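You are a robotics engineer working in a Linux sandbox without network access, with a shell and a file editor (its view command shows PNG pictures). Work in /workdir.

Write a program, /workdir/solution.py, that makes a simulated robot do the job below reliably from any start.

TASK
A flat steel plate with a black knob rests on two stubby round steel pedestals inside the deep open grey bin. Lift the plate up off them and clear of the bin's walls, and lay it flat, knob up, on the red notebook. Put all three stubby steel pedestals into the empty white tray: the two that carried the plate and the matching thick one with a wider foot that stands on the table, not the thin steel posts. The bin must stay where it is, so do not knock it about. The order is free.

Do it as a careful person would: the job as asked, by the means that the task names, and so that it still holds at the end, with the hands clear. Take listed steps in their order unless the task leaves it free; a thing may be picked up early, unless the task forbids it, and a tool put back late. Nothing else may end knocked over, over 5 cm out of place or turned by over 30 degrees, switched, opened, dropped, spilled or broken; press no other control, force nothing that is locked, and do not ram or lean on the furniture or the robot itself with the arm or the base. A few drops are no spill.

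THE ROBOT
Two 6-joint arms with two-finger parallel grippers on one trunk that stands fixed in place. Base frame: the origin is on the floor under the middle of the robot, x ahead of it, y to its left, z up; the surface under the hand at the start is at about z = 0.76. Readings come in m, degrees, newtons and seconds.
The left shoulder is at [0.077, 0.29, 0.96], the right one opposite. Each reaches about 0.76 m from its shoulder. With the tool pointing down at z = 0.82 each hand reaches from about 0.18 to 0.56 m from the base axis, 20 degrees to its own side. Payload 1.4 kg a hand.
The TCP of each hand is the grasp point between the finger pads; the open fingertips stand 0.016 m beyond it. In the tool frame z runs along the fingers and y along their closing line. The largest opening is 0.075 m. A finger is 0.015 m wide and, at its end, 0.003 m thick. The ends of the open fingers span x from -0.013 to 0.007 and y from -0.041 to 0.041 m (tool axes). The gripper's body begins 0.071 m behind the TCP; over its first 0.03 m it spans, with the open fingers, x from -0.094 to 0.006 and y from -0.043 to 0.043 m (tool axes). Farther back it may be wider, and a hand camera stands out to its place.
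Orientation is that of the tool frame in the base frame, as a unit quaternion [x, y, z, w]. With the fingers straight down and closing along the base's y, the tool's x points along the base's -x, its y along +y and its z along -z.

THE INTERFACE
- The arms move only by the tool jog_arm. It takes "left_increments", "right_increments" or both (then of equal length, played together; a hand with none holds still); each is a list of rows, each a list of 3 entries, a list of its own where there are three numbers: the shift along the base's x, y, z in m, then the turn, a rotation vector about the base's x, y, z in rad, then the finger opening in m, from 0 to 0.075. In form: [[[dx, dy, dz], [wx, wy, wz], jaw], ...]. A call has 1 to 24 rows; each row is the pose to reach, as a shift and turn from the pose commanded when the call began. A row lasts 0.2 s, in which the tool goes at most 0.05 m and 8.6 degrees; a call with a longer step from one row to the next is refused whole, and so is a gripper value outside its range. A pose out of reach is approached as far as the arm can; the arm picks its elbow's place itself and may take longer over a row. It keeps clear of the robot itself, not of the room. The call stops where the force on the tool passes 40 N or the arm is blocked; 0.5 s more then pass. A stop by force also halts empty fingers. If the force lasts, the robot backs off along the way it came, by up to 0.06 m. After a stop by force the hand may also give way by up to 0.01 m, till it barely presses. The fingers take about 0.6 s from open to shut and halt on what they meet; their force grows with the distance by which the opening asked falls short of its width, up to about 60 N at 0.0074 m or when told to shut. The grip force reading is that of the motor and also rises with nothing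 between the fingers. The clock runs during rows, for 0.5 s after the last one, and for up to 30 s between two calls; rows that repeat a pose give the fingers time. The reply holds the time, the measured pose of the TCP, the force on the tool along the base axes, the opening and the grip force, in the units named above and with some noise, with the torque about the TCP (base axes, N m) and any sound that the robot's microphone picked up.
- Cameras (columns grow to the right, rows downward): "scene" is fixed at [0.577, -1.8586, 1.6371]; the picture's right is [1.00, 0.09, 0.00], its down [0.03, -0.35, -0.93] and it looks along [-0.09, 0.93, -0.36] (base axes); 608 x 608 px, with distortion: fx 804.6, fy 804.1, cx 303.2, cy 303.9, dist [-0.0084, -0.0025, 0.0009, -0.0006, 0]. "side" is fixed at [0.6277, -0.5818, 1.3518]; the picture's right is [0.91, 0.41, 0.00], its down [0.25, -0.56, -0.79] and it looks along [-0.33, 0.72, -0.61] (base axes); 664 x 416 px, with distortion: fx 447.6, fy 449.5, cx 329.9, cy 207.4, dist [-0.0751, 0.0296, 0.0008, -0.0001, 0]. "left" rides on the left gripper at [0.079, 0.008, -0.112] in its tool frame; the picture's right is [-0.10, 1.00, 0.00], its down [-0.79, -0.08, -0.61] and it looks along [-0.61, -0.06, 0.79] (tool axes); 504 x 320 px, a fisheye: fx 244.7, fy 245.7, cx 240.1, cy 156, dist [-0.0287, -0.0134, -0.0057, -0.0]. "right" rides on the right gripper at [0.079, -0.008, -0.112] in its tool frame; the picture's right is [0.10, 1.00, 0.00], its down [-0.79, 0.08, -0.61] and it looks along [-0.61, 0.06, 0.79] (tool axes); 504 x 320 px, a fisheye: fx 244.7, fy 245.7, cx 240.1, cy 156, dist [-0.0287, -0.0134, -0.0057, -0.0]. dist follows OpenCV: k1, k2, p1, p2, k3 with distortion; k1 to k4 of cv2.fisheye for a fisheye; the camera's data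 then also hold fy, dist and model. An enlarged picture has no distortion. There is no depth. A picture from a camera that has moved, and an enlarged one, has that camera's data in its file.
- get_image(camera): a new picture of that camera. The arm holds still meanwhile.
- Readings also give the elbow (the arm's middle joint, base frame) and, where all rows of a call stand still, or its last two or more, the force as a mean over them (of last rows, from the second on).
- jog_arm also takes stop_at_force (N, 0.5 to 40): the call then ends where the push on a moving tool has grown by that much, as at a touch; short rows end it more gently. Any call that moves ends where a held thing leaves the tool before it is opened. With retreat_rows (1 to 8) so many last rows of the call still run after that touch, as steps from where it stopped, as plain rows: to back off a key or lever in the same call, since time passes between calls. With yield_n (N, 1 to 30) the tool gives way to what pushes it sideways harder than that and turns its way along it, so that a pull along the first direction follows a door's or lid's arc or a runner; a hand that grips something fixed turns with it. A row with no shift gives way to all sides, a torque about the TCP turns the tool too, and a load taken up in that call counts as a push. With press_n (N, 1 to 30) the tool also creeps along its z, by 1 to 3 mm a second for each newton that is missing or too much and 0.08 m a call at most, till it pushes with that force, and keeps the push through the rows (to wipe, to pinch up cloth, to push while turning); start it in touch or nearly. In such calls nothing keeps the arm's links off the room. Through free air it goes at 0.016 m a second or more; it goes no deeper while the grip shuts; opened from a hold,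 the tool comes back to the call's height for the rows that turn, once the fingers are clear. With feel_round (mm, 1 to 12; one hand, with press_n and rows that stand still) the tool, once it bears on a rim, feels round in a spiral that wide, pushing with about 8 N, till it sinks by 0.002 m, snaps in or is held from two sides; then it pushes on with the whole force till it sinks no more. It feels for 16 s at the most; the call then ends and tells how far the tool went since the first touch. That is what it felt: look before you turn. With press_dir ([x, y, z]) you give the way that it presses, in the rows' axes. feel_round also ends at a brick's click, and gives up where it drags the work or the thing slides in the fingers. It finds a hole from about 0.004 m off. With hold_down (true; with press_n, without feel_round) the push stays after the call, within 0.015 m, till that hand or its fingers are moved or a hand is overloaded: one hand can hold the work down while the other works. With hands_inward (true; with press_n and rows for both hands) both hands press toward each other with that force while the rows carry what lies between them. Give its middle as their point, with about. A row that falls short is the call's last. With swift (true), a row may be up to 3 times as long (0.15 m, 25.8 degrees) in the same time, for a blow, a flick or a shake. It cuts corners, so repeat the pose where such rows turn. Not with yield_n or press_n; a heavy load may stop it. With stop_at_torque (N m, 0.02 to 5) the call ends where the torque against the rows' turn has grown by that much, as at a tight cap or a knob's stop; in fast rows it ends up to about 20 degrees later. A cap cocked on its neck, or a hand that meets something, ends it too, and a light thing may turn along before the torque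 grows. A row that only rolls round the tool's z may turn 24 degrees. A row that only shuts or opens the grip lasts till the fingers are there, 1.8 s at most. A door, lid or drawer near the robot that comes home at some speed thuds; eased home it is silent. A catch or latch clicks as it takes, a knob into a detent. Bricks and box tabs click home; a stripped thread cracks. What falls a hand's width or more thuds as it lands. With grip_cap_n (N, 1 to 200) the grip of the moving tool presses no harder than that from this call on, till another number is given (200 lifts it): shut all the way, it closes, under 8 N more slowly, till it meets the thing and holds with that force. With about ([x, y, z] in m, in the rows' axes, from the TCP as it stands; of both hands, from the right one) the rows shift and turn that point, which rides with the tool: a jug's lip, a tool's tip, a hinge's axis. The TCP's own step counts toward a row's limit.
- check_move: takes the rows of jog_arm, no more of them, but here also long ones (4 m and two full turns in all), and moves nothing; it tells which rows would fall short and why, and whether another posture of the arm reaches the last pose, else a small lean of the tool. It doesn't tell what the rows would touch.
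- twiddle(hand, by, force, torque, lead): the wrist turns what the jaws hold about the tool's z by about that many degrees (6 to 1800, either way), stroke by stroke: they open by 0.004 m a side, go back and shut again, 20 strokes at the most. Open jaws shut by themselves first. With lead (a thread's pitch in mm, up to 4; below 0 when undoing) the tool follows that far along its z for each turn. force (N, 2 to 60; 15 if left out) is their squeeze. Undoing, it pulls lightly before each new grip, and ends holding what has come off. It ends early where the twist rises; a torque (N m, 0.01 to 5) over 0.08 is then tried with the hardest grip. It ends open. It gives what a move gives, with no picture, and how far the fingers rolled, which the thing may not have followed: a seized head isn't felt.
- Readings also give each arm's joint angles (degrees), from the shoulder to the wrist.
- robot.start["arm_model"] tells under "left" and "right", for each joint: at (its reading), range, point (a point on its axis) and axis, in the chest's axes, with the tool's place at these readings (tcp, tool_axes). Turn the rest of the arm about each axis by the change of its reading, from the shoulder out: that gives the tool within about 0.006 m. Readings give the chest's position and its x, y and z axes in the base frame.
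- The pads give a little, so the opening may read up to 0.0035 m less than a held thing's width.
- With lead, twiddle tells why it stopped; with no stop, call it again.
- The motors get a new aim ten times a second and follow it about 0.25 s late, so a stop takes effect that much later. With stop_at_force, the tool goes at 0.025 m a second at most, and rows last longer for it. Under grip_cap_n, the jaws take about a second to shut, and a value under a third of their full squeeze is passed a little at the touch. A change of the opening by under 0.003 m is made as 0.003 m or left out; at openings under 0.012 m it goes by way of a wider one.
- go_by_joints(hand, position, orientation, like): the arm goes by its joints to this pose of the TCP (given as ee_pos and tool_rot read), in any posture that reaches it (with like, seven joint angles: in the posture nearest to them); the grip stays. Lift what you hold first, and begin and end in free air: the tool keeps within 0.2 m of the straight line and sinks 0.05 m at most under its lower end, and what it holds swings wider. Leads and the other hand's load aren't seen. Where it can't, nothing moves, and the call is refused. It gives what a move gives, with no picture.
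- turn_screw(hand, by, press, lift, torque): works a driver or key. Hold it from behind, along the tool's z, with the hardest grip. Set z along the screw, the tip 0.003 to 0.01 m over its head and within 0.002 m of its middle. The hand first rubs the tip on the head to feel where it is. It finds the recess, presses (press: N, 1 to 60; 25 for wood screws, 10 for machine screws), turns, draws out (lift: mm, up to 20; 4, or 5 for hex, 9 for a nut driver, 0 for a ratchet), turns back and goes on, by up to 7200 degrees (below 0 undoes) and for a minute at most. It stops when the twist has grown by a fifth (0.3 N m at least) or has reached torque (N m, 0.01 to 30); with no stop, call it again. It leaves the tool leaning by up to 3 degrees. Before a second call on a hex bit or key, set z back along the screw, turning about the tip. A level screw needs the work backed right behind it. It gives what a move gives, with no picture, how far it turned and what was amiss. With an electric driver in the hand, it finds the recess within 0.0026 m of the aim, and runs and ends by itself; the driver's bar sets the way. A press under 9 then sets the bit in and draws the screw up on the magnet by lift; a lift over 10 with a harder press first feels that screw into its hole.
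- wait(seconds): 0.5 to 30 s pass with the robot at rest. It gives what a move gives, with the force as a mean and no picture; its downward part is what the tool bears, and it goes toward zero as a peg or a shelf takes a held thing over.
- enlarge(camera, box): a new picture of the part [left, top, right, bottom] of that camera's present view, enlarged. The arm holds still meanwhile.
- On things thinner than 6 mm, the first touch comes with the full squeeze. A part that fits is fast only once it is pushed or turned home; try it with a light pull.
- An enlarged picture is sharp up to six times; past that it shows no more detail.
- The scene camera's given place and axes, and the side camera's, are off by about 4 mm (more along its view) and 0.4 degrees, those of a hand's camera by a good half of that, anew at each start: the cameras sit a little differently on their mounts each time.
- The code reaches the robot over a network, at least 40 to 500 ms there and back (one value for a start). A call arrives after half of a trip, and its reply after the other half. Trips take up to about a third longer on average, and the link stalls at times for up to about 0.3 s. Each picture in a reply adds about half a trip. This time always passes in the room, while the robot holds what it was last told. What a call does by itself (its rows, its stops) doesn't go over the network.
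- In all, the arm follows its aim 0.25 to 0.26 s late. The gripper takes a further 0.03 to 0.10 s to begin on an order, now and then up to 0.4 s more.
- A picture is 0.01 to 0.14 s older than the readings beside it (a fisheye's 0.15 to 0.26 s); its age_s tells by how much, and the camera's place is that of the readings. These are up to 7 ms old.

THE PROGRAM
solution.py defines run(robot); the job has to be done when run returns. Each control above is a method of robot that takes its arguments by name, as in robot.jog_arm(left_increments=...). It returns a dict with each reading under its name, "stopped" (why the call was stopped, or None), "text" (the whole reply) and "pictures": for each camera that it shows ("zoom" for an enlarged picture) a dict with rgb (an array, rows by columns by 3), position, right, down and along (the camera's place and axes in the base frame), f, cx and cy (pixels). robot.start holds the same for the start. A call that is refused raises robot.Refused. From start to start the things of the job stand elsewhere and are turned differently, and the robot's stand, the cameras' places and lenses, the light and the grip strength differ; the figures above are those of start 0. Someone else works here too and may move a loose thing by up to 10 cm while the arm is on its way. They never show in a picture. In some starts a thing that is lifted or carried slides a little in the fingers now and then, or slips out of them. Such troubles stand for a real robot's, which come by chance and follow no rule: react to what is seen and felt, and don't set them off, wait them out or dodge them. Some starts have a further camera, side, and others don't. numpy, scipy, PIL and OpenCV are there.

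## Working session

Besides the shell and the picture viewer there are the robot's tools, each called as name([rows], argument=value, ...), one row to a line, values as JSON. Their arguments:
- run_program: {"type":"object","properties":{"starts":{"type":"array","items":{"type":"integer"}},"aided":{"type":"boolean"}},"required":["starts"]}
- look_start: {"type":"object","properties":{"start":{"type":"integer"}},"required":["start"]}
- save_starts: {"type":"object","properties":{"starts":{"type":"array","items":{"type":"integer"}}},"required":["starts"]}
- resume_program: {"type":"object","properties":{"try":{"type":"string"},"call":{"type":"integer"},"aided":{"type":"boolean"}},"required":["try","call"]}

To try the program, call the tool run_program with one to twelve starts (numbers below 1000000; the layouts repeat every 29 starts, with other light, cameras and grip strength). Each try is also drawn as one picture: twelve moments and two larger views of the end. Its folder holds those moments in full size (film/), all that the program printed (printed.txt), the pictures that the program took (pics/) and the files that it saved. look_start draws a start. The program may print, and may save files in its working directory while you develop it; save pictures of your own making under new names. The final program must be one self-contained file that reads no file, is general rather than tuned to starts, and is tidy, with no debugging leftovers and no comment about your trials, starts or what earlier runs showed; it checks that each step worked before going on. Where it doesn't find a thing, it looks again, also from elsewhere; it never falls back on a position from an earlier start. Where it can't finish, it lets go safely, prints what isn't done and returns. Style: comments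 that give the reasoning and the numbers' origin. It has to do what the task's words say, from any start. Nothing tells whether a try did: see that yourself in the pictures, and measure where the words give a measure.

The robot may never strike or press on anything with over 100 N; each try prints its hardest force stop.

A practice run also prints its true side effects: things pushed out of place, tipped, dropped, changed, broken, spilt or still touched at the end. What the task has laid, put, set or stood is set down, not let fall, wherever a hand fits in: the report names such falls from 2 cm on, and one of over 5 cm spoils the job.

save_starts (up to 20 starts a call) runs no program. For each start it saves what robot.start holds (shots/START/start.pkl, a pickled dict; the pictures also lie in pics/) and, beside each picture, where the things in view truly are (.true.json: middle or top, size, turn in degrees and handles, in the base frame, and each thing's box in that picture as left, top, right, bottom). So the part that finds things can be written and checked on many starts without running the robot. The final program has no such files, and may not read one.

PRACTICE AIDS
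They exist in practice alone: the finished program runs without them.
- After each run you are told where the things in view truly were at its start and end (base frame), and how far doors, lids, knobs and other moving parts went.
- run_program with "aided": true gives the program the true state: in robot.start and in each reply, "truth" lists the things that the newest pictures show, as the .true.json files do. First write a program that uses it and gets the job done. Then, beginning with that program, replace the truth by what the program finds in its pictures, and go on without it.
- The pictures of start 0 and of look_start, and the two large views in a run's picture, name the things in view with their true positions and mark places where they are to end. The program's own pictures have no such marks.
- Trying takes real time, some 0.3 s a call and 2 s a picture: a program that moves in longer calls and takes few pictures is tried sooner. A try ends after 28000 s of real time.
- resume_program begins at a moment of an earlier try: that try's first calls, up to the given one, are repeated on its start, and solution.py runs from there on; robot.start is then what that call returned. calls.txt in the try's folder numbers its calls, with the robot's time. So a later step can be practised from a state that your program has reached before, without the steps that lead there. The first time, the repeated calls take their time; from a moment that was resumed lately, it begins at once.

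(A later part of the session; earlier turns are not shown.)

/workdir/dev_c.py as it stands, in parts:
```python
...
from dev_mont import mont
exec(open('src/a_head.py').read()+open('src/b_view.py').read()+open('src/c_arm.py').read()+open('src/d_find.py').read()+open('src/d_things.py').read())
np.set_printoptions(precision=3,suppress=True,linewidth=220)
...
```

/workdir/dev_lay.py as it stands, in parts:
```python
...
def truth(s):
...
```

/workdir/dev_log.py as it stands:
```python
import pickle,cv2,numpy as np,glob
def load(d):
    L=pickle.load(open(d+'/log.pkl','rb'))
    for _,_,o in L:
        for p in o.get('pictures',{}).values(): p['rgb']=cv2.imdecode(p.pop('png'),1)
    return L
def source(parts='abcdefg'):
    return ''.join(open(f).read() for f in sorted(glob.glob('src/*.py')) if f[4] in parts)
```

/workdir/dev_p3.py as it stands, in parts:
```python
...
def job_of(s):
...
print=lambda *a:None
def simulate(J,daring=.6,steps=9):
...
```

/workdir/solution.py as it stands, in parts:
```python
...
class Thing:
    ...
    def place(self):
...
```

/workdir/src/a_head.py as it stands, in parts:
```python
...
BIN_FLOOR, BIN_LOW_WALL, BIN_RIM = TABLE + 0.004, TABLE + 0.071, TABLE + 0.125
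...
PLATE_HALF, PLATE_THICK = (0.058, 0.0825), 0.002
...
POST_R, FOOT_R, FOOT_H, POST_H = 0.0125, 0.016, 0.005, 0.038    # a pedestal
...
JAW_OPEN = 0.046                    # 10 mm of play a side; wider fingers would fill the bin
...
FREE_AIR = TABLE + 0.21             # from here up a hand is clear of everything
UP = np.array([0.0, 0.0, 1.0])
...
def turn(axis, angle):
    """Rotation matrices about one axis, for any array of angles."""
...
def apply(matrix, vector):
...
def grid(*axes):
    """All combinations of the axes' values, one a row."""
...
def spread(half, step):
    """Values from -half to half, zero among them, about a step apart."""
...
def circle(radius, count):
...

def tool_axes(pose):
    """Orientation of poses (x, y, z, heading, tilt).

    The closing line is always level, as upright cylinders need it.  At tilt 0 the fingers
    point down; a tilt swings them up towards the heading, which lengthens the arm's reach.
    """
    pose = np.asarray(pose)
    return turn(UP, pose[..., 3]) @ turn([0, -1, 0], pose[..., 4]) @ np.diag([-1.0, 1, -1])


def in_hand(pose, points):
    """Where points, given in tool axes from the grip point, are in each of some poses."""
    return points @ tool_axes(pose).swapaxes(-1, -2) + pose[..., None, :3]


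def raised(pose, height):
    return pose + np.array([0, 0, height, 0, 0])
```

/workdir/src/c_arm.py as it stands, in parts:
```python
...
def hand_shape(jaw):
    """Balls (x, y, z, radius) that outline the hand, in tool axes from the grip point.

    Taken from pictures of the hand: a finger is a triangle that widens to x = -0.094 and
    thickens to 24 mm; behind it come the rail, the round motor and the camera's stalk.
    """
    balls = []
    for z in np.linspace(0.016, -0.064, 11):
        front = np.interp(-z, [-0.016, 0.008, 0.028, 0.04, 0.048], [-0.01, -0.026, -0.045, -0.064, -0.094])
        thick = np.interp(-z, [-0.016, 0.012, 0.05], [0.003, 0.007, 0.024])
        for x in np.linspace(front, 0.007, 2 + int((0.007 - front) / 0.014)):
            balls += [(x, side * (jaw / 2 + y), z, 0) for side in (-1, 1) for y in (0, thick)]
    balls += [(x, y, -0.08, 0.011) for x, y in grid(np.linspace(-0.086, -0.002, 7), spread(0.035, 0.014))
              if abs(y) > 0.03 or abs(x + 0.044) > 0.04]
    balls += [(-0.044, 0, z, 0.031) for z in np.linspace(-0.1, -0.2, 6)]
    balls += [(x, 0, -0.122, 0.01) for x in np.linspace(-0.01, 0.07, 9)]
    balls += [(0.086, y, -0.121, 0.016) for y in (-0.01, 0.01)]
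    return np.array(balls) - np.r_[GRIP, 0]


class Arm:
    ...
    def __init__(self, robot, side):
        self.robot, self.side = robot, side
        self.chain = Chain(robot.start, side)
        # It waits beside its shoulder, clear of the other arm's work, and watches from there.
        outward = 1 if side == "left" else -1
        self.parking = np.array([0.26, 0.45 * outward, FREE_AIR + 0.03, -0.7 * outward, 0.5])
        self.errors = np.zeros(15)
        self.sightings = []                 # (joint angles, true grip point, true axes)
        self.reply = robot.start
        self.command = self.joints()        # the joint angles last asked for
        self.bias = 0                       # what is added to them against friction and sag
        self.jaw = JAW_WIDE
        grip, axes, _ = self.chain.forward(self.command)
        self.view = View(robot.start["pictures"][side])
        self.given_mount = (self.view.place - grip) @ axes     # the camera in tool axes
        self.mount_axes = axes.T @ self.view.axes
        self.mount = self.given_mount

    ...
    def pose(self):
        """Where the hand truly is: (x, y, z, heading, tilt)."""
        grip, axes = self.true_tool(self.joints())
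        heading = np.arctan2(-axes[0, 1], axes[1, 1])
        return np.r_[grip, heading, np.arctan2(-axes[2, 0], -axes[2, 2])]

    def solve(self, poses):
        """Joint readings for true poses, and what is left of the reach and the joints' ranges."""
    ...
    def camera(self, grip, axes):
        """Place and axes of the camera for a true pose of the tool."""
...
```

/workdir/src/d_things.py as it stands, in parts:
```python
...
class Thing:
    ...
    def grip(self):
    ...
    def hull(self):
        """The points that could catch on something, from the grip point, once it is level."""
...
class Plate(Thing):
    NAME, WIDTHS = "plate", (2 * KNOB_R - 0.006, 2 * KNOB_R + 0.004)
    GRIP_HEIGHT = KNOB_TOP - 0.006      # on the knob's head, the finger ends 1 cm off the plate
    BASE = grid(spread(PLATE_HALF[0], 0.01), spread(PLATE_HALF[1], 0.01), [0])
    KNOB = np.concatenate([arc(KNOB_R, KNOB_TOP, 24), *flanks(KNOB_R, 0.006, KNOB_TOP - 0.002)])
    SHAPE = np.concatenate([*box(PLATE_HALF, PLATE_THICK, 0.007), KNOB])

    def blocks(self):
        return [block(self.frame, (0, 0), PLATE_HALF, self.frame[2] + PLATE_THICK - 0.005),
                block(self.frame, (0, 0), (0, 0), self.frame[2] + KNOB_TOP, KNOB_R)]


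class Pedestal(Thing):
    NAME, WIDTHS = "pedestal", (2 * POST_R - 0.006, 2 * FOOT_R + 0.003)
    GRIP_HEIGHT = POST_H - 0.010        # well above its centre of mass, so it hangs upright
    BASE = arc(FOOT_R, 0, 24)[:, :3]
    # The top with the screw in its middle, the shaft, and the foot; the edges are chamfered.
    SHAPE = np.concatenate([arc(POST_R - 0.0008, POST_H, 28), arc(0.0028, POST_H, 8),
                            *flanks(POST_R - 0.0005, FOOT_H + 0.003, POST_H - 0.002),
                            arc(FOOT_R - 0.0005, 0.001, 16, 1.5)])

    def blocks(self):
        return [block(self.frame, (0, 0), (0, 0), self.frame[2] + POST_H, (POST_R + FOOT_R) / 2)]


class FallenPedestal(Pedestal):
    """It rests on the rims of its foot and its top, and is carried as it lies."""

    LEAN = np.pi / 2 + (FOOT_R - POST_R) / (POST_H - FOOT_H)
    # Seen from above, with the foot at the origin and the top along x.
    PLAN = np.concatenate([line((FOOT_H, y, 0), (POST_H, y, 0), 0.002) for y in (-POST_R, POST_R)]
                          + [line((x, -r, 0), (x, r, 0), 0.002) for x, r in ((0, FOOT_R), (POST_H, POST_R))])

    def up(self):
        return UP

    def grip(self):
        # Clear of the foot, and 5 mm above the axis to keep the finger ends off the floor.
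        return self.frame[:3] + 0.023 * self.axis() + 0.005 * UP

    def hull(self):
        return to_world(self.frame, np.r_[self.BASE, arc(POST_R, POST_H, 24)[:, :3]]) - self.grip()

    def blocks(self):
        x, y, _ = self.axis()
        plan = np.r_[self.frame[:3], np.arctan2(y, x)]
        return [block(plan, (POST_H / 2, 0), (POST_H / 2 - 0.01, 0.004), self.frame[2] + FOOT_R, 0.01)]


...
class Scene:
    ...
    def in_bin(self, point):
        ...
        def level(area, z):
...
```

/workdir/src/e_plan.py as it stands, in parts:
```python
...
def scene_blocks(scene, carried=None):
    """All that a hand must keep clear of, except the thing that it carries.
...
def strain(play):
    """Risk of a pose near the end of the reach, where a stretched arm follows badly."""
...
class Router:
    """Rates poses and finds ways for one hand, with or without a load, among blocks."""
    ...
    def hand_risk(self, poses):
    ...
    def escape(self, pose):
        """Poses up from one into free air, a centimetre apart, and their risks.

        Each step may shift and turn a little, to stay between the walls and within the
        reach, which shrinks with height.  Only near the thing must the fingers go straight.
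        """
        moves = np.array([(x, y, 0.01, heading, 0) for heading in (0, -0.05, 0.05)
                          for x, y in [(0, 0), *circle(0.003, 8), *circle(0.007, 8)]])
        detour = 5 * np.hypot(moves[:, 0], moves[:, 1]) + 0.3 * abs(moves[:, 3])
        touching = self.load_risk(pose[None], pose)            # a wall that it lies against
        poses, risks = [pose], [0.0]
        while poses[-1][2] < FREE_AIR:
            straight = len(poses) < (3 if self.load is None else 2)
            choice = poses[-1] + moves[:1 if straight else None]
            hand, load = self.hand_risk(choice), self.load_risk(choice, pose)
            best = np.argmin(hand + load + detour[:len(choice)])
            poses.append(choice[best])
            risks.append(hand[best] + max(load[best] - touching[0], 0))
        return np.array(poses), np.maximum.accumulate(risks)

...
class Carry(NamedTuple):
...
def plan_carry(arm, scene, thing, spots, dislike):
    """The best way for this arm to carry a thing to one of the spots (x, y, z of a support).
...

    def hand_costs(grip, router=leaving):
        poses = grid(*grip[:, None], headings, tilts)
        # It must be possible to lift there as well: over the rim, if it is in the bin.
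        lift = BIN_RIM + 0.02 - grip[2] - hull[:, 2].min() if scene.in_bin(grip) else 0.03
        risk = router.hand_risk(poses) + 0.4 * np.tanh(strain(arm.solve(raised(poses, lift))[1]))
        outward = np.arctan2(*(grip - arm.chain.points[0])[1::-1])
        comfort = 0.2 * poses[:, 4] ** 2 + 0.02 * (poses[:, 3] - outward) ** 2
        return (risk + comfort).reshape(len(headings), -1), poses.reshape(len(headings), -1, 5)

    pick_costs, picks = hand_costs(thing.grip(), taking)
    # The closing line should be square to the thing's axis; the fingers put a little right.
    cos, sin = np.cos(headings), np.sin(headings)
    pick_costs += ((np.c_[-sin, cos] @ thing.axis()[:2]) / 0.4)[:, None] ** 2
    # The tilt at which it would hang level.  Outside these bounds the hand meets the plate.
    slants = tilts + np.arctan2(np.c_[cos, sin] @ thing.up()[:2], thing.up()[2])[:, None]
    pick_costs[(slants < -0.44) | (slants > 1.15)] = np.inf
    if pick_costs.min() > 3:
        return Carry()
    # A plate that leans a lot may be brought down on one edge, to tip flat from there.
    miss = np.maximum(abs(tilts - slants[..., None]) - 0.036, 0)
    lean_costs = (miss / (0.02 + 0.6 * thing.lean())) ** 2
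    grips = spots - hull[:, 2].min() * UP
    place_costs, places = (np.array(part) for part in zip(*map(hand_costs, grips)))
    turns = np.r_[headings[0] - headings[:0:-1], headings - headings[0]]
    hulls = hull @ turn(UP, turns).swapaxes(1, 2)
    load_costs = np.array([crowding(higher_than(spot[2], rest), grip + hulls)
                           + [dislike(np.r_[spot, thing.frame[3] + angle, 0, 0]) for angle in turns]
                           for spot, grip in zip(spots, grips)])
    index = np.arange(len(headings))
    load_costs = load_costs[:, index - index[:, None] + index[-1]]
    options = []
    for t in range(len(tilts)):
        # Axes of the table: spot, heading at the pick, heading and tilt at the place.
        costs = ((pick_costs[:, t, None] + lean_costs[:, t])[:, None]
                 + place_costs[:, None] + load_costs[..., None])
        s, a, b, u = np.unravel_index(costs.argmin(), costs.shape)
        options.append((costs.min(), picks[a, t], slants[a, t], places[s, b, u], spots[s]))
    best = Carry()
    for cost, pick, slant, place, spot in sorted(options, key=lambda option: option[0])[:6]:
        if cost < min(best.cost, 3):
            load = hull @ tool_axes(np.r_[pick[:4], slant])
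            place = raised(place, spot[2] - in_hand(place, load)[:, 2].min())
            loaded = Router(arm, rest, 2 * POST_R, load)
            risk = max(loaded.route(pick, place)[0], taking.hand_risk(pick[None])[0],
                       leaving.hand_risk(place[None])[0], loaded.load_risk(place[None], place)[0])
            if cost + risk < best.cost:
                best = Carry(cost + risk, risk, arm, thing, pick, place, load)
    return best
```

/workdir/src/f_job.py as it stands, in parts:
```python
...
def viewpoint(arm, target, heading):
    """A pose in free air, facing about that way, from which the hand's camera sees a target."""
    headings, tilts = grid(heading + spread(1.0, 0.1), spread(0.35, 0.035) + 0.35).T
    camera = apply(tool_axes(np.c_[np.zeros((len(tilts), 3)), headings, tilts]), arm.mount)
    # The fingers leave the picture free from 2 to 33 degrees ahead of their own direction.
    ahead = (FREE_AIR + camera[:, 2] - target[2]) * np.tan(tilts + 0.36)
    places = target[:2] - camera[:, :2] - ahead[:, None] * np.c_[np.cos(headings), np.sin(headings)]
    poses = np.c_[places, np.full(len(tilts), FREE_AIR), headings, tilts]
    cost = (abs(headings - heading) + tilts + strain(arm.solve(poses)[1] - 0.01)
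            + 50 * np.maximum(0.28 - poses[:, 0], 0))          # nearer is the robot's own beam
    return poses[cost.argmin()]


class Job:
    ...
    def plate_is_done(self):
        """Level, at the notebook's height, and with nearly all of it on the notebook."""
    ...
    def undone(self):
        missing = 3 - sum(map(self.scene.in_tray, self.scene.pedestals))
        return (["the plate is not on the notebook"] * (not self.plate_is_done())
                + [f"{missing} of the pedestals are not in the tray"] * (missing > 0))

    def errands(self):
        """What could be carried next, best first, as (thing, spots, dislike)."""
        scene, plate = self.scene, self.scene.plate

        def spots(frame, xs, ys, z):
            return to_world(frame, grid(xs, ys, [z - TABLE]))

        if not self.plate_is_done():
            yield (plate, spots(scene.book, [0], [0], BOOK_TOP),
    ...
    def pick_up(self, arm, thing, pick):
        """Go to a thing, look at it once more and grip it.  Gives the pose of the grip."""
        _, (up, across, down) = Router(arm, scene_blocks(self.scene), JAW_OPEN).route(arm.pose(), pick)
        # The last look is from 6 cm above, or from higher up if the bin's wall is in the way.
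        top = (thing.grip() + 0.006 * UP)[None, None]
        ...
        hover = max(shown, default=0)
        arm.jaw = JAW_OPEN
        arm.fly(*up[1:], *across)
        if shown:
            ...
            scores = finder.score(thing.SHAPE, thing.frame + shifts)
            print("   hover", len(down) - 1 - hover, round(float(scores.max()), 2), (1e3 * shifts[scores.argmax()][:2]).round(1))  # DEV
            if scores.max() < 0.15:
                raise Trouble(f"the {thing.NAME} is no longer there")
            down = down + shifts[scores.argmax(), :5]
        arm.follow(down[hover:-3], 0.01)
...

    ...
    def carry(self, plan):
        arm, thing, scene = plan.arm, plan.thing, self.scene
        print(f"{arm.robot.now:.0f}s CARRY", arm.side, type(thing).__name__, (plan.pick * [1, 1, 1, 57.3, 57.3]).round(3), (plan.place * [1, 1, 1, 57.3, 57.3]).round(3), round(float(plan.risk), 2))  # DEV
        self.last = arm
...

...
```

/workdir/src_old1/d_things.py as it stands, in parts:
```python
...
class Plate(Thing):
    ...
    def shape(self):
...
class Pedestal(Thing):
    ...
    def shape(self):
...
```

```bash
cd /workdir; python3 - <<'E'
s=open('src/f_job.py').read()
old=s[s.index('        return (["the plate is not'):s.index('    def errands')]
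s=s.replace(old,'''        return (([] if self.plate_is_done() else ["the plate is not on the notebook"])
                + ([f"{missing} of the pedestals are not in the tray"] if missing else []))

''')
open('src/f_job.py','w').write(s)
E
export OMP_NUM_THREADS=1 OPENBLAS_NUM_THREADS=1; (timeout 570 python3 dev_p3.py $(seq 0 14) > v/o1.txt 2>&1 &  timeout 570 python3 dev_p3.py $(seq 15 28) > v/o2.txt 2>&1; wait); cat v/o1.txt v/o2.txt
```

```text
0 rpl t32>32 h90>0 0.26/0.06 | lpl t-4>-4 h85>-10 0.15/0.03 | rpe t28>28 h90>20 0.21/0.04 | rpe t20>20 h90>5 0.30/0.08 | lpe t32>32 h-20>0 0.36/0.08 21s
1 rpl t24>24 h15>15 0.26/0.06 | lpl t12>12 h-90>-5 0.14/0.04 | rpe t20>20 h90>20 0.15/0.04 | rpe t12>12 h90>0 0.26/0.08 | lpe t24>24 h0>0 0.32/0.08 24s
2 lpl t32>32 h-15>-20 0.46/0.10 | rpe t28>28 h90>20 0.20/0.04 | rpe t20>20 h90>10 0.30/0.07 | lpe t48>48 h-45>0 0.65/0.10 17s
3 rpl t32>32 h90>0 0.26/0.06 | lpl t-4>-4 h85>5 0.15/0.03 | rpe t28>28 h90>20 0.21/0.04 | rpe t20>20 h90>5 0.30/0.08 | lpe t28>28 h-45>0 0.31/0.08 21s
4 rpl t32>32 h95>5 0.28/0.06 | lpl t20>20 h0>-45 0.18/0.05 | rpe t24>24 h90>5 0.24/0.05 | rpe t32>32 h90>20 0.30/0.04 | lpe t40>40 h0>-5 0.47/0.07 15s
5 rpl t44>44 h85>-5 0.39/0.06 | lpl t24>24 h-15>50 0.22/0.05 | rpe t36>36 h85>20 0.44/0.08 | rpe t32>32 h80>5 0.43/0.08 | lpe t36>36 h-30>0 0.39/0.08 12s
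6 rpl t48>48 h100>25 0.64/0.09 | rpe t28>28 h90>20 0.21/0.04 | rpe t20>20 h90>5 0.30/0.08 | lpe t28>28 h-45>0 0.31/0.08 12s
7 rpl t28>28 h95>10 0.26/0.04 | lpl t16>16 h-10>50 0.15/0.04 | rpe t28>28 h90>20 0.21/0.04 | rpe t20>20 h90>5 0.30/0.08 | lpe t44>44 h-25>0 0.54/0.08 20s
8 rpl t28>28 h15>15 0.33/0.06 | lpl t28>28 h-55>40 0.24/0.06 | rpe t28>28 h80>25 0.40/0.08 | rpe t32>32 h80>0 0.45/0.08 | lpe t48>48 h-20>0 0.72/0.13 13s
9 rpl t16>16 h90>0 0.18/0.04 | lpl t8>8 h5>5 0.13/0.03 | rpe t8>8 h90>15 0.12/0.04 | rpe t4>4 h90>0 0.25/0.08 | lpe t24>24 h-90>0 0.54/0.16 22s
10 rpl t48>48 h95>50 0.66/0.13 | rpe t28>28 h90>20 0.21/0.04 | rpe t20>20 h90>5 0.30/0.08 | lpe t28>28 h-30>0 0.31/0.08 12s
11 rpl t24>24 h90>0 0.19/0.05 | lpl t20>20 h-10>-50 0.20/0.05 | rpe t20>20 h90>20 0.16/0.04 | rpe t12>12 h90>0 0.27/0.08 | lpe t32>32 h-45>0 0.36/0.08 15s
12 rpl t32>32 h0>5 0.28/0.05 | lpl t24>24 h-35>35 0.20/0.05 | rpe t36>36 h85>25 0.42/0.08 | rpe t28>28 h80>35 0.49/0.09 | rpe t44>44 h40>40 0.62/0.14 12s
13 rpl t24>24 h90>0 0.18/0.04 | lpl t20>20 h-15>80 0.20/0.05 | rpe t20>20 h90>20 0.15/0.04 | rpe t12>12 h90>5 0.27/0.08 | lpe t36>36 h-35>5 0.42/0.08 17s
14 rpl t40>40 h95>25 0.34/0.06 | lpl t8>8 h-15>-5 0.10/0.03 | rpe t28>28 h90>35 0.29/0.05 | rpe t40>40 h90>20 0.47/0.08 | lpe t28>28 h-25>40 0.34/0.08 19s
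15 rpl t12>12 h90>0 0.15/0.05 | lpl t12>12 h-5>-15 0.11/0.04 | rpe t12>12 h90>15 0.12/0.04 | rpe t8>8 h90>0 0.25/0.08 | lpe t24>24 h-30>0 0.31/0.08 20s
16 rpl t24>24 h10>40 0.18/0.05 | lpl t8>8 h-15>-5 0.09/0.04 | rpe t36>36 h85>40 0.41/0.08 | rpe t28>28 h80>10 0.42/0.08 | lpe t36>36 h-15>5 0.42/0.08 15s
17 rpl t28>28 h10>10 0.29/0.06 | lpl t24>24 h-35>-35 0.21/0.05 | rpe t28>28 h80>25 0.40/0.08 | rpe t32>32 h80>0 0.45/0.08 | rpe t44>44 h45>0 0.48/0.08 14s
18 lpl t32>32 h-15>-40 0.47/0.10 | rpe t28>28 h90>20 0.20/0.04 | rpe t20>20 h90>10 0.30/0.07 | lpe t24>24 h-60>0 0.30/0.08 20s
19 rpl t44>44 h85>-5 0.39/0.06 | lpl t24>24 h-10>-45 0.22/0.05 | rpe t36>36 h85>20 0.44/0.08 | rpe t32>32 h80>5 0.43/0.08 | lpe t36>36 h-30>0 0.38/0.08 12s
20 rpl t24>24 h5>30 0.13/0.04 | lpl t12>12 h-10>-15 0.11/0.04 | rpe t20>20 h90>40 0.16/0.04 | rpe t16>16 h90>-5 0.30/0.08 | lpe t24>24 h-40>0 0.28/0.07 19s
21 rpl t40>40 h95>5 0.39/0.06 | lpl t12>12 h0>-15 0.12/0.04 | rpe t32>32 h90>10 0.33/0.05 | rpe t40>40 h90>10 0.48/0.08 | lpe t48>48 h0>-15 0.61/0.10 19s
22 rpl t48>48 h85>15 0.50/0.06 | lpl t16>16 h10>15 0.16/0.04 | rpe t40>40 h85>10 0.57/0.11 | lpe t44>44 h0>0 0.43/0.06 | rpe t32>32 h80>5 0.55/0.06 | lpe t20>20 h0>0 0.22/0.06 22s
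23 rpl t32>32 h90>0 0.26/0.06 | lpl t0>0 h85>0 0.17/0.03 | rpe t28>28 h90>20 0.21/0.04 | rpe t20>20 h90>5 0.30/0.08 | lpe t28>28 h-15>0 0.31/0.08 18s
24 rpl t20>20 h90>0 0.18/0.05 | lpl t20>20 h-10>-20 0.16/0.05 | rpe t20>20 h90>20 0.15/0.04 | rpe t12>12 h90>-5 0.27/0.08 | lpe t28>28 h-30>-5 0.32/0.08 17s
25 rpl t24>24 h10>10 0.17/0.05 | lpl t20>20 h-70>25 0.17/0.05 | rpe t24>24 h90>25 0.19/0.04 | rpe t16>16 h90>10 0.28/0.07 | lpe t32>32 h-45>-5 0.35/0.08 15s
26 rpl t28>28 h20>20 0.25/0.05 | lpl t12>12 h-15>-10 0.10/0.04 | rpe t32>32 h90>20 0.27/0.04 | rpe t28>28 h90>5 0.37/0.08 | lpe t44>44 h-25>-5 0.53/0.08 16s
27 lpl t32>32 h-15>-5 0.45/0.10 | rpe t32>32 h90>15 0.26/0.04 | rpe t24>24 h90>5 0.34/0.07 | lpe t28>28 h-55>-5 0.33/0.08 17s
28 lpl t28>28 h-35>15 0.45/0.09 | rpe t28>28 h90>20 0.20/0.04 | rpe t20>20 h90>10 0.29/0.07 | lpe t44>44 h-40>0 0.54/0.08 18s
```

```bash
cd /workdir; cat > dev_p4.py <<'E'
exec(open('dev_p3.py').read().split("if __name__")[0])
reps={}
for s in range(29): reps.setdefault(tuple(truth(s)['parts bin']['centre'][:2]),s)
reps=sorted(reps.items())
if __name__=='__main__':
  for B,s in reps[int(sys.argv[1])::2]:
    for name,df in (('-x',(-.021,-.005,.037,0,0,-.61)),('+x',(.021,-.005,.037,0,0,.61)),('+y',(0,.02,.036,0,-.42,0)),('-y',(0,-.014,.035,.15,.37,0))):
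        J=job_of(s);J.scene.plate=Plate(J.scene.bin+df)
        builtins.print(B,name,' | '.join(simulate(J,.9,3)),flush=True)
E
export OMP_NUM_THREADS=1 OPENBLAS_NUM_THREADS=1; (timeout 570 python3 dev_p4.py 0 > v/o1.txt 2>&1 &  timeout 570 python3 dev_p4.py 1 > v/o2.txt 2>&1; wait); cat v/o1.txt v/o2.txt | sort
```

```text
(0.45, -0.1) +x FAIL
(0.45, -0.1) +y lpl t32>8 h-90>85 0.45/0.14 | rpe t28>28 h90>20 0.20/0.04 | rpe t20>20 h90>10 0.30/0.07
(0.45, -0.1) -x FAIL
(0.45, -0.1) -y rpl t20>0 h90>-10 0.10/0.02 | rpl t28>28 h20>20 0.25/0.06 | lpl t8>8 h-10>75 0.13/0.03
(0.45, -0.15) +x FAIL
(0.45, -0.15) +y rpl t0>-24 h-90>-65 0.26/0.08 | rpl t48>48 h-10>50 0.60/0.11 | rpe t20>20 h90>20 0.15/0.04
(0.45, -0.15) -x FAIL
(0.45, -0.15) -y rpl t20>0 h90>-10 0.11/0.03 | rpl t48>48 h50>50 0.62/0.11 | rpe t20>20 h90>20 0.15/0.04
(0.45, -0.2) +x FAIL
(0.45, -0.2) +y rpl t4>-20 h-90>-65 0.23/0.08 | rpl t48>48 h-5>60 0.57/0.15 | rpe t8>8 h90>15 0.12/0.04
(0.45, -0.2) -x rpl t12>-20 h0>-85 0.30/0.14 | rpl t48>48 h60>55 0.62/0.15 | rpe t8>8 h90>15 0.12/0.04
(0.45, -0.2) -y rpl t24>0 h90>-10 0.13/0.03 | rpl t48>48 h55>55 0.64/0.18 | rpe t8>8 h90>15 0.12/0.04
(0.5, -0.1) +x rpl t28>48 h0>-10 2.32/0.87 | rpl t36>36 h-55>35 0.34/0.06 | lpl t8>8 h-15>25 0.08/0.03
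(0.5, -0.1) +y rpl t24>44 h90>-5 0.33/0.04 | rpl t36>36 h25>30 0.31/0.06 | lpl t8>8 h-15>15 0.08/0.03
(0.5, -0.1) -x FAIL
(0.5, -0.1) -y rpl t28>4 h90>-10 0.16/0.04 | rpl t36>36 h30>30 0.31/0.06 | lpl t8>8 h-15>15 0.08/0.03
(0.5, -0.15) +x FAIL
(0.5, -0.15) +y rpl t24>44 h90>-5 0.31/0.04 | rpl t48>48 h-35>55 0.64/0.12 | rpe t28>28 h90>20 0.21/0.04
(0.5, -0.15) -x FAIL
(0.5, -0.15) -y rpl t28>4 h90>-10 0.16/0.04 | rpl t48>48 h-30>55 0.63/0.12 | rpe t28>28 h90>20 0.21/0.04
(0.5, -0.2) +x FAIL
(0.5, -0.2) +y rpl t24>44 h90>-5 0.29/0.02 | rpl t20>20 h15>20 0.19/0.05 | lpl t20>20 h-10>-50 0.20/0.05
(0.5, -0.2) -x rpl t16>-16 h0>0 0.58/0.25 | rpl t20>20 h-65>20 0.21/0.05 | lpl t20>20 h-10>-45 0.19/0.05
(0.5, -0.2) -y rpl t24>0 h90>-10 0.28/0.17 | rpl t20>20 h20>20 0.19/0.05 | lpl t20>20 h-10>-45 0.19/0.05
(0.55, -0.1) +x rpl t28>48 h0>-10 2.45/0.87 | rpl t40>40 h-45>40 0.40/0.06 | lpl t12>12 h-20>20 0.16/0.05
(0.55, -0.1) +y rpl t32>48 h80>-10 0.84/0.09 | rpl t40>40 h50>35 0.41/0.06 | lpl t12>12 h-20>20 0.16/0.05
(0.55, -0.1) -x FAIL
(0.55, -0.1) -y rpl t40>16 h85>-10 0.24/0.01 | rpl t40>40 h55>35 0.42/0.06 | lpl t12>12 h-20>20 0.16/0.05
(0.55, -0.15) +x rpl t28>48 h0>-15 2.33/0.87 | rpl t32>32 h-50>40 0.32/0.06 | lpl t20>20 h-75>5 0.20/0.05
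(0.55, -0.15) +y rpl t28>48 h80>-15 0.61/0.07 | rpl t36>36 h15>20 0.33/0.06 | lpl t24>24 h-15>50 0.22/0.05
(0.55, -0.15) -x FAIL
(0.55, -0.15) -y rpl t40>16 h85>-15 0.24/0.02 | rpl t36>36 h20>20 0.33/0.06 | lpl t24>24 h-15>50 0.23/0.05
(0.55, -0.2) +x rpl t28>48 h0>-15 2.32/0.87 | rpl t28>28 h15>30 0.35/0.06 | lpl t28>28 h-55>40 0.24/0.06
(0.55, -0.2) +y rpl t28>48 h80>-15 0.50/0.07 | rpl t32>32 h5>25 0.31/0.06 | lpl t28>28 h-35>-45 0.26/0.06
(0.55, -0.2) -x FAIL
(0.55, -0.2) -y rpl t40>16 h85>-15 0.26/0.02 | rpl t32>32 h10>15 0.32/0.06 | lpl t32>32 h-15>-10 0.26/0.06
```

```bash
cd /workdir; cat > dev_p5.py <<'E'
exec(open('dev_p4.py').read().split("if __name__")[0])
P=builtins.print
for B,s in (reps[4],reps[7]):
  for name,df in (('-x',(-.021,-.005,.037,0,0,-.61)),('+x',(.021,-.005,.037,0,0,.61))):
    J=job_of(s);sc=J.scene;th=sc.plate=Plate(sc.bin+df);arm=J.right
    P(B,name,th.grip())
    rest=scene_blocks(sc,th);R=Router(arm,rest,JAW_OPEN)
    tilts=np.radians(np.arange(-4,50,4))
    P('      ',np.degrees(tilts))
    for h in (-15,0,15):
        poses=grid(*th.grip()[:,None],[np.radians(h)],tilts)
        P(h,R.hand_risk(poses).clip(0,9).round(2))
    P('reach at .95',arm.solve(raised(poses,.14))[1].round(3))
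    for t in ((8,12,16) if name=='-x' else (28,32,36)):
        pick=np.r_[th.grip(),0,np.radians(t)];slant=pick[4]+df[5];load=th.hull()@tool_axes(np.r_[pick[:4],slant])
        L=Router(arm,rest,.025,load);up,r=L.escape(pick);P(t,r.round(2),(1e3*(up[-1]-up[0])).round())
E
python3 dev_p5.py
```

```text
Traceback (most recent call last):
  File "/workdir/dev_p5.py", line 1, in <module>
    exec(open('dev_p4.py').read().split("if __name__")[0])
    ~~~~^^^^^^^^^^^^^^^^^^^^^^^^^^^^^^^^^^^^^^^^^^^^^^^^^^
  File "<string>", line 1
    exec(open('dev_p3.py').read().split("
                                        ^
SyntaxError: unterminated string literal (detected at line 1)
```

```bash
cd /workdir; python3 - <<'E'
s=open('dev_p3.py').read()
a=s.index("if __name__")
open('dev_pl.py','w').write(s[:a]+"""reps={}
for s in range(29): reps.setdefault(tuple(truth(s)['parts bin']['centre'][:2]),s)
reps=sorted(reps.items());P=builtins.print
""")
for f in ('dev_p4.py','dev_p5.py'):
    L=open(f).read().split('\n');L[0]="exec(open('dev_pl.py').read())";open(f,'w').write('\n'.join(L))
E
python3 dev_p5.py
```

```text
(0.5, -0.15) -x [ 0.466 -0.155  0.815]
       [-4.  0.  4.  8. 12. 16. 20. 24. 28. 32. 36. 40. 44. 48.]
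-15 [1.01 0.39 0.21 0.27 0.68 1.   1.81 3.19 6.16 9.   9.   9.   9.   9.  ]
0 [0.21 0.04 0.02 0.02 0.07 0.25 0.94 2.99 6.16 6.45 3.83 6.57 2.65 2.88]
15 [1.01 0.39 0.21 0.27 0.68 1.   1.81 3.19 6.16 9.   9.   9.   9.   9.  ]
reach at .95 [-0.066 -0.03   0.008  0.033  0.048  0.063  0.079  0.095  0.111  0.128  0.145  0.162  0.179  0.196]
8 [0.   0.01 0.01 0.01 0.01 0.01 0.01 0.01 0.01 0.01 0.01 0.01 0.01 0.02 0.04 0.05 0.09] [  0.   0. 160.   0.   0.]
12 [0.   0.03 0.03 0.03 0.03 0.03 0.03 0.03 0.03 0.03 0.03 0.03 0.03 0.03 0.03 0.03 0.03] [ 14.   0. 160.   0.   0.]
16 [0.   0.11 0.11 0.11 0.11 0.11 0.11 0.11 0.11 0.11 0.11 0.11 0.11 0.11 0.11 0.11 0.11] [ 14.   0. 160.   0.   0.]
(0.5, -0.15) +x [ 0.534 -0.155  0.815]
       [-4.  0.  4.  8. 12. 16. 20. 24. 28. 32. 36. 40. 44. 48.]
-15 [9.   9.   7.4  1.36 1.12 1.11 1.38 1.63 1.63 2.72 4.97 9.   9.   9.  ]
0 [9.   5.36 8.13 1.21 1.03 1.01 1.04 1.14 0.87 1.35 2.32 3.65 7.1  9.  ]
15 [9.   7.02 6.88 1.36 1.12 1.11 1.38 1.63 1.63 2.72 4.97 9.   9.   9.  ]
reach at .95 [-0.067 -0.053 -0.038 -0.024 -0.013  0.008  0.024  0.041  0.057  0.074  0.092  0.109  0.126  0.143]
28 [0.   0.17 0.17 0.17 0.17 0.17 0.17 0.17 0.17 0.17 0.17 0.17 0.17 0.17 0.17 0.17 0.17] [-14.   0. 160.   0.   0.]
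32 [0.   0.19 0.19 0.19 0.19 0.19 0.19 0.19 0.19 0.19 0.19 0.19 0.19 0.19 0.19 0.19 0.19] [-14.   0. 160.   0.   0.]
36 [0.   0.44 0.44 0.44 0.44 0.44 0.44 0.44 0.44 0.44 0.44 0.44 0.44 0.44 0.44 0.44 0.44] [-14.   0. 160.   0.   0.]
(0.55, -0.15) -x [ 0.516 -0.155  0.815]
       [-4.  0.  4.  8. 12. 16. 20. 24. 28. 32. 36. 40. 44. 48.]
-15 [5.66 0.57 0.23 0.27 0.68 1.   1.81 3.19 6.16 9.   9.   9.   9.   9.  ]
0 [6.52 0.39 0.04 0.02 0.07 0.25 0.94 2.99 6.16 6.45 3.83 6.57 2.65 2.88]
15 [6.91 0.86 0.24 0.27 0.68 1.   1.81 3.19 6.16 9.   9.   9.   9.   9.  ]
reach at .95 [-0.059 -0.048 -0.038 -0.027  0.007  0.022  0.038  0.055  0.072  0.088  0.106  0.123  0.14   0.157]
8 [0.   0.02 0.02 0.03 0.05 0.08 0.13 0.15 0.2  0.24 0.31 0.54 0.77 0.77 0.95 1.37 2.26] [-27. -16. 160. 150.   0.]
12 [0.   0.03 0.03 0.03 0.03 0.03 0.03 0.03 0.06 0.07 0.09 0.12 0.21 0.21 0.21 0.21 0.21] [-20.  -9. 160.   0.   0.]
16 [0.   0.11 0.11 0.11 0.11 0.11 0.11 0.11 0.11 0.11 0.11 0.11 0.11 0.11 0.11 0.11 0.11] [-12.  -5. 160.   0.   0.]
(0.55, -0.15) +x [ 0.584 -0.155  0.815]
       [-4.  0.  4.  8. 12. 16. 20. 24. 28. 32. 36. 40. 44. 48.]
-15 [9.   9.   9.   9.   5.38 1.55 1.41 1.63 1.63 2.72 4.97 9.   9.   9.  ]
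0 [9.   9.   9.   9.   4.51 1.3  1.05 1.14 0.87 1.35 2.32 3.65 7.1  9.  ]
15 [9.   9.   9.   9.   4.24 1.34 1.39 1.63 1.63 2.72 4.97 9.   9.   9.  ]
reach at .95 [-0.111 -0.097 -0.082 -0.067 -0.051 -0.035 -0.018 -0.002  0.015  0.033  0.05   0.067  0.084  0.101]
28 [0.   0.17 0.17 0.17 0.17 0.17 0.17 0.17 0.17 0.17 0.17 0.17 0.17 0.17 0.17 0.17 0.17] [-24.   0. 160.   0.   0.]
32 [0.   0.19 0.19 0.19 0.19 0.19 0.19 0.19 0.19 0.19 0.19 0.19 0.19 0.19 0.19 0.19 0.19] [-14.   0. 160.   0.   0.]
36 [0.   0.44 0.44 0.44 0.44 0.44 0.44 0.44 0.44 0.44 0.44 0.44 0.44 0.44 0.44 0.44 0.44] [-14.   0. 160.   0.   0.]
```

```bash
cd /workdir; python3 - <<'E'
s=open('src/e_plan.py').read()
s=s.replace('''        moves = np.array([(x, y, 0.01, heading, 0) for heading in (0, -0.05, 0.05)
                          for x, y in [(0, 0), *circle(0.003, 8), *circle(0.007, 8)]])
        detour = 5 * np.hypot(moves[:, 0], moves[:, 1]) + 0.3 * abs(moves[:, 3])''','''        moves = np.array([(x, y, 0.01, *turns) for turns in [(0, 0), *circle(0.05, 4)]
                          for x, y in [(0, 0), *circle(0.003, 8), *circle(0.007, 8)]])
        detour = 5 * np.hypot(moves[:, 0], moves[:, 1]) + abs(moves[:, 3:]) @ (0.3, 0.6)''')
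open('src/e_plan.py','w').write(s)
E
cat > dev_p6.py <<'E'
exec(open('dev_pl.py').read())
B,s=reps[int(sys.argv[1])];P(B)
for y in (.09,.07,.05,.02,-.02,-.06,-.09):
    row=[]
    for x in (-.05,-.035,-.02,0,.02,.035,.05):
        J=job_of(s);sc=J.scene;sc.plate=Plate(sc.book+[0,0,.013,0,0,0]);th=Pedestal(sc.bin+[x,y,.004,0,0,0]);sc.pedestals=[th]
        best=Carry()
        for thing,spots,dis in J.errands():
            for arm in (J.right,J.left):
                c=plan_carry(arm,sc,th,spots[::3],dis)
                if c.risk<best.risk: best=c
            if best.risk<.3: break
        row.append('   --------   ' if best.arm is None else '%s%s h%4.0f t%3.0f %.2f'%(best.arm.side[0],'T' if best.place[2]>.79 else 'b',*np.degrees(best.pick[3:]),best.risk))
    P('%5.2f'%y,' | '.join(row),flush=True)
E
export OMP_NUM_THREADS=1 OPENBLAS_NUM_THREADS=1; (timeout 570 python3 dev_p6.py 4 > v/o1.txt 2>&1 &  timeout 570 python3 dev_p6.py 7 > v/o2.txt 2>&1; wait); cat v/o1.txt v/o2.txt
```

```text
(0.5, -0.15)
 0.09    --------    |    --------    | rT h  90 t 48 1.03 | rT h  90 t 48 0.62 | rT h  90 t 48 1.03 |    --------    |    --------   
 0.07 rb h -45 t-16 148.42 | rT h 110 t 48 1.31 | rT h  90 t 48 0.47 | rT h  90 t 48 0.06 | rT h  90 t 48 0.47 | rT h  70 t 48 1.21 |    --------   
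 0.05 rb h   0 t -4 0.21 | rb h   0 t  8 0.17 | rT h   0 t 20 0.20 | rT h  90 t 32 0.26 | rT h  90 t 32 0.68 | rT h  65 t 44 1.29 | rT h  50 t 48 2.40
 0.02 rb h   0 t  0 0.12 | rT h   0 t 12 0.27 | rT h   0 t 20 0.09 | rT h  90 t 28 0.04 | rb h  90 t 24 0.45 | rT h  60 t 32 2.50 |    --------   
-0.02 rb h   0 t  0 0.12 | rT h   0 t 12 0.27 | rT h   0 t 20 0.09 | rT h  90 t 28 0.03 | rb h  90 t 20 0.43 | rT h  65 t 40 1.03 |    --------   
-0.06 rb h   0 t  0 0.40 | rb h   5 t  4 0.17 | rT h   0 t 20 0.29 | rT h  90 t 28 0.04 | rb h 110 t-12 0.23 | rb h 120 t-24 0.78 | rT h -50 t 48 2.36
-0.09 rb h  10 t -4 1.79 | rb h   0 t  4 1.24 | rb h  90 t -4 0.49 | rT h -90 t 32 0.23 | rb h 100 t-12 0.52 | rT h  30 t 48 1.62 |    --------   
(0.55, -0.15)
 0.09    --------    |    --------    | rb h -90 t -4 0.74 | rb h -90 t-12 0.48 | rT h  90 t 48 1.05 |    --------    |    --------   
 0.07    --------    | rb h -70 t-20 1.10 | rb h -85 t-24 0.32 | rT h  85 t 48 0.08 | rb h-100 t-24 0.45 | rT h  70 t 48 1.21 |    --------   
 0.05 rb h   0 t  0 0.59 | rb h   0 t  8 0.19 | rb h   0 t 20 0.20 | rT h  90 t 32 0.27 | rb h-100 t-24 0.25 | rT h  65 t 44 1.29 | rT h  50 t 48 2.40
 0.02 rb h   0 t  0 0.19 | rb h   0 t  4 0.07 | rb h   0 t 20 0.09 | rT h  80 t 28 0.14 | rb h-100 t-20 0.27 | rb h-105 t-24 1.58 |    --------   
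-0.02 rb h   0 t  0 0.13 | rb h   0 t  8 0.14 | rb h   0 t 16 0.07 | rT h  80 t 36 0.04 | rT h  80 t 48 0.56 | rT h  65 t 40 1.03 |    --------   
-0.06 rb h   5 t -4 0.33 | rb h   0 t  8 0.25 | rb h  -5 t 16 0.23 | rT h  80 t 28 0.10 | rT h  90 t 24 0.61 | rT h -65 t 40 1.12 | rT h -50 t 48 2.36
-0.09 rb h  10 t -4 1.80 | rb h   0 t  4 1.24 | rT h -90 t 44 1.14 | rT h -85 t 36 0.29 | rT h -75 t 48 1.07 | rT h  30 t 48 1.62 |    --------   
```

```bash
cd /workdir; python3 - <<'E'
s=open('src/a_head.py').read()
a=s.index('def tool_axes');b=s.index('def in_hand')
s=s[:a]+'''def tool_axes(pose):
    """Orientation of poses (x, y, z, heading, tilt, roll) of a hand.

    With all angles 0 the fingers point down and close along y.  A tilt swings them up
    towards the heading, which lengthens the arm's reach and keeps the closing line level,
    as upright cylinders need it.  A roll leans the hand sideways, away from a wall.
    """
    pose = np.asarray(pose)
    return (turn(UP, pose[..., 3]) @ turn([1, 0, 0], pose[..., 5]) @ turn([0, -1, 0], pose[..., 4])
            @ np.diag([-1.0, 1, -1]))


'''+s[b:]
s=s.replace("np.array([0, 0, height, 0, 0])","np.array([0, 0, height, 0, 0, 0])")
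open('src/a_head.py','w').write(s)
s=open('src/c_arm.py').read()
s=s.replace("-0.7 * outward, 0.5])","-0.7 * outward, 0.5, 0])")
s=s.replace('"""Where the hand truly is: (x, y, z, heading, tilt)."""','"""Where the hand truly is."""')
s=s.replace("np.arctan2(-axes[2, 0], -axes[2, 2])]","np.arctan2(-axes[2, 0], -axes[2, 2]), np.arcsin(axes[2, 1])]")
s=s.replace("balls += [(x, y, -0.08, 0.011) for x, y in grid(np.linspace(-0.086, -0.002, 7), spread(0.035, 0.014))","balls += [(x, y, -0.08, 0.011) for x, y in grid(np.linspace(-0.085, -0.003, 7), spread(0.033, 0.014))")
open('src/c_arm.py','w').write(s)
s=open('src/f_job.py').read()
s=s.replace('''    camera = apply(tool_axes(np.c_[np.zeros((len(tilts), 3)), headings, tilts]), arm.mount)''','''    camera = apply(tool_axes(poses), arm.mount)''')
s=s.replace('''    headings, tilts = grid(heading + spread(1.0, 0.1), spread(0.35, 0.035) + 0.35).T
''','''    poses = grid([0], [0], [FREE_AIR], heading + spread(1.0, 0.1), spread(0.35, 0.035) + 0.35, [0])
    headings, tilts = poses[:, 3:5].T
''')
s=s.replace('''    places = target[:2] - camera[:, :2] - ahead[:, None] * np.c_[np.cos(headings), np.sin(headings)]
    poses = np.c_[places, np.full(len(tilts), FREE_AIR), headings, tilts]
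''','''    poses[:, :2] = target[:2] - camera[:, :2] - ahead[:, None] * np.c_[np.cos(headings), np.sin(headings)]
''')
s=s.replace("shifts[scores.argmax(), :5]","shifts[scores.argmax()]").replace("[1, 1, 1, 57.3, 57.3]","[1, 1, 1, 57.3, 57.3, 57.3]")
open('src/f_job.py','w').write(s)
s=open('src/e_plan.py').read()
s=s.replace('''(x, y, 0.01, *turns) for turns in [(0, 0), *circle(0.05, 4)]''','''(x, y, 0.01, *turns, 0) for turns in [(0, 0), *circle(0.05, 4)]''')
s=s.replace('''abs(moves[:, 3:]) @ (0.3, 0.6)''','''abs(moves[:, 3:5]) @ (0.3, 0.6)
        along_pads = np.r_[0.01 * np.tan(pose[5]) * np.array([np.sin(pose[3]), -np.cos(pose[3])]), moves[0, 2:]]''')
s=s.replace('''poses[-1] + moves[:1 if straight else None]''','''poses[-1] + (along_pads[None] if straight else moves)''')
a=s.index('    def hand_costs');b=s.index('    if pick_costs.min() > 3')
s=s[:a]+'''    def hand_costs(poses, router):
        flat = poses.reshape(-1, 6)
        grip = flat[0, :3]
        # It must be possible to lift there as well: over the rim, if it is in the bin.
        lift = BIN_RIM + 0.02 - grip[2] - hull[:, 2].min() if scene.in_bin(grip) else 0.03
        risk = router.hand_risk(flat) + 0.2 * np.tanh(strain(arm.solve(raised(flat, lift))[1]))
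        outward = np.arctan2(*(grip - arm.chain.points[0])[1::-1])
        comfort = 0.2 * flat[:, 4] ** 2 + 0.02 * (flat[:, 3] - outward) ** 2 + 0.6 * abs(flat[:, 5])
        return (risk + comfort).reshape(poses.shape[:-1])

    picks = grid(*thing.grip()[:, None], headings, tilts, spread(0.42, 0.14)).reshape(len(headings), len(tilts), -1, 6)
    picks[..., 2] += 0.006 * abs(picks[..., 5])                # a roll lowers one finger
    axis, up = (vector @ tool_axes(picks) for vector in (thing.axis(), thing.up()))
    # The tilt at which it would hang level.  Outside these bounds the hand meets the plate.
    slants = np.arctan2(-up[..., 0], -up[..., 2])
    # The closing line should be square to the thing's axis; the fingers put a little right.
    pick_costs = np.where((slants < -0.44) | (slants > 1.15), np.inf,
                          hand_costs(picks, taking) + (axis[..., 1] / thing.SKEW) ** 2)
    best_roll = (*np.indices(pick_costs.shape[:2]), pick_costs.argmin(2))
    picks, slants, pick_costs = picks[best_roll], slants[best_roll], pick_costs[best_roll]
'''+s[b:]
s=s.replace('''    place_costs, places = (np.array(part) for part in zip(*map(hand_costs, grips)))
''','''    places = np.array([grid(*grip[:, None], headings, tilts, [0]).reshape(picks.shape) for grip in grips])
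    place_costs = np.array([hand_costs(poses, leaving) for poses in places])
''')
s=s.replace("np.r_[pick[:4], slant]","np.r_[pick[:4], slant, 0]")
open('src/e_plan.py','w').write(s)
s=open('src/d_things.py').read()
s=s.replace('''    BASE = grid(spread(PLATE_HALF[0]''','''    SKEW = 0.4
    BASE = grid(spread(PLATE_HALF[0]''').replace('''    BASE = arc(FOOT_R''','''    SKEW = 0.8
    BASE = arc(FOOT_R''').replace('''    LEAN = np.pi''','''    SKEW = 0.5
    LEAN = np.pi''')
open('src/d_things.py','w').write(s)
E
sed -i "s/'%s%s h%4.0f t%3.0f %.2f'/'%s%s%4.0f %3.0f %3.0f %.2f'/; s/'   --------   '/'   ------------   '/; s/if c.risk<best.risk: best=c/if c.cost<best.cost: best=c/" dev_p6.py
export OMP_NUM_THREADS=1 OPENBLAS_NUM_THREADS=1; (timeout 570 python3 dev_p6.py 4 > v/o1.txt 2>&1 &  timeout 570 python3 dev_p6.py 7 > v/o2.txt 2>&1; wait); cat v/o1.txt v/o2.txt
```

```text
(0.5, -0.15)
 0.09 rb -90   0 -16 6.25 | rT  90  48   8 2.09 | rT  90  48  -0 1.03 | rT  90  48  -0 0.62 | rb -90   0   8 0.52 | rb -90   0  16 0.70 | rb -90   0  16 1.40
 0.07 rb   0   0  16 0.33 | rb   0   4  16 0.28 | rT  90  48   8 0.20 | rT  90  48  -0 0.06 | rT  85  48  -8 0.19 | rb -90   0  16 0.31 | rb -85   8  16 1.08
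 0.05 rb   0   0   8 0.11 | rT   0  12  -0 0.29 | rT   0  20  -0 0.20 | rT  90  32  -0 0.26 | rb -90   4   8 0.12 | rb -90   0  16 0.29 | rb -90   4  16 1.07
 0.02 rb   0   0  -0 0.10 | rT   0  12  -0 0.25 | rT   0  20  -0 0.09 | rT  90  28  -0 0.04 | rT  85  28  -8 0.10 | rT  85  24 -16 0.26 | rT  85  24 -16 1.04
-0.02 rb   0   0  -0 0.10 | rT   0  12  -0 0.25 | rT   0  20  -0 0.09 | rT  90  28  -0 0.03 | rT  85  28  -8 0.05 | rT  80  32 -16 0.19 | rT  65  40  -8 1.05
-0.06 rb   0   0  -8 0.13 | rT   0  12  -8 0.25 | rT   0  20  -8 0.13 | rT  90  28  -0 0.04 | rT  90  20  -8 0.08 | rT  85  20 -16 0.24 | rT -60  36   8 1.04
-0.09 rb  85  -4  16 1.13 | rb  85  -4  16 0.54 | rb  90   0   8 0.19 | rT -90  36  -0 0.17 | rT -85  44   8 0.29 | rb  90   0 -16 0.33 | rb  90   0 -16 1.09
(0.55, -0.15)
 0.09    ------------    | rb -90  -8  -8 1.45 | rb -90  -4  -0 0.74 | rb -90  -8   8 0.40 | rb -90  -4  16 0.33 | rb -90  -4  24 0.51 | rb -90  -4  24 1.31
 0.07 rb   0   0  16 0.35 | rb   0   4  16 0.29 | rT  90  48   8 0.21 | rT  85  48  -0 0.08 | rT  85  48  -8 0.19 | rb -95 -16  16 0.24 | rb -95 -16  16 1.03
 0.05 rb   0   0   8 0.15 | rb   0   4   8 0.07 | rb   0  16   8 0.09 | rT  90  32  -0 0.27 | rb -95 -16   8 0.05 | rb -95 -16  16 0.22 | rb -95 -16  16 1.02
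 0.02 rb   0   0  -0 0.16 | rb   0   4  -0 0.07 | rT  90  28   8 0.17 | rT  80  28  -0 0.14 | rT  85  28  -8 0.10 | rT  80  28 -16 0.30 | rb -95 -12  16 1.01
-0.02 rb   0   0  -0 0.10 | rb   0   4  -0 0.05 | rT  95  36   8 0.10 | rT  80  36  -0 0.04 | rT  85  36  -8 0.05 | rT  80  36 -16 0.20 | rT  65  40  -8 1.05
-0.06 rb   0   0  -8 0.14 | rb   0   8  -8 0.13 | rT  90  28   8 0.16 | rT  80  28  -0 0.10 | rT  85  28  -8 0.13 | rT -70  36  16 0.28 | rT -60  40   8 1.04
-0.09 rb   5   0  -0 1.69 | rb  90   0   8 1.09 | rb  90   4   8 0.39 | rT -85  36  -0 0.29 | rT -85  40  16 0.29 | rT -80  44  16 0.51 | rT -80  44  16 1.32
```

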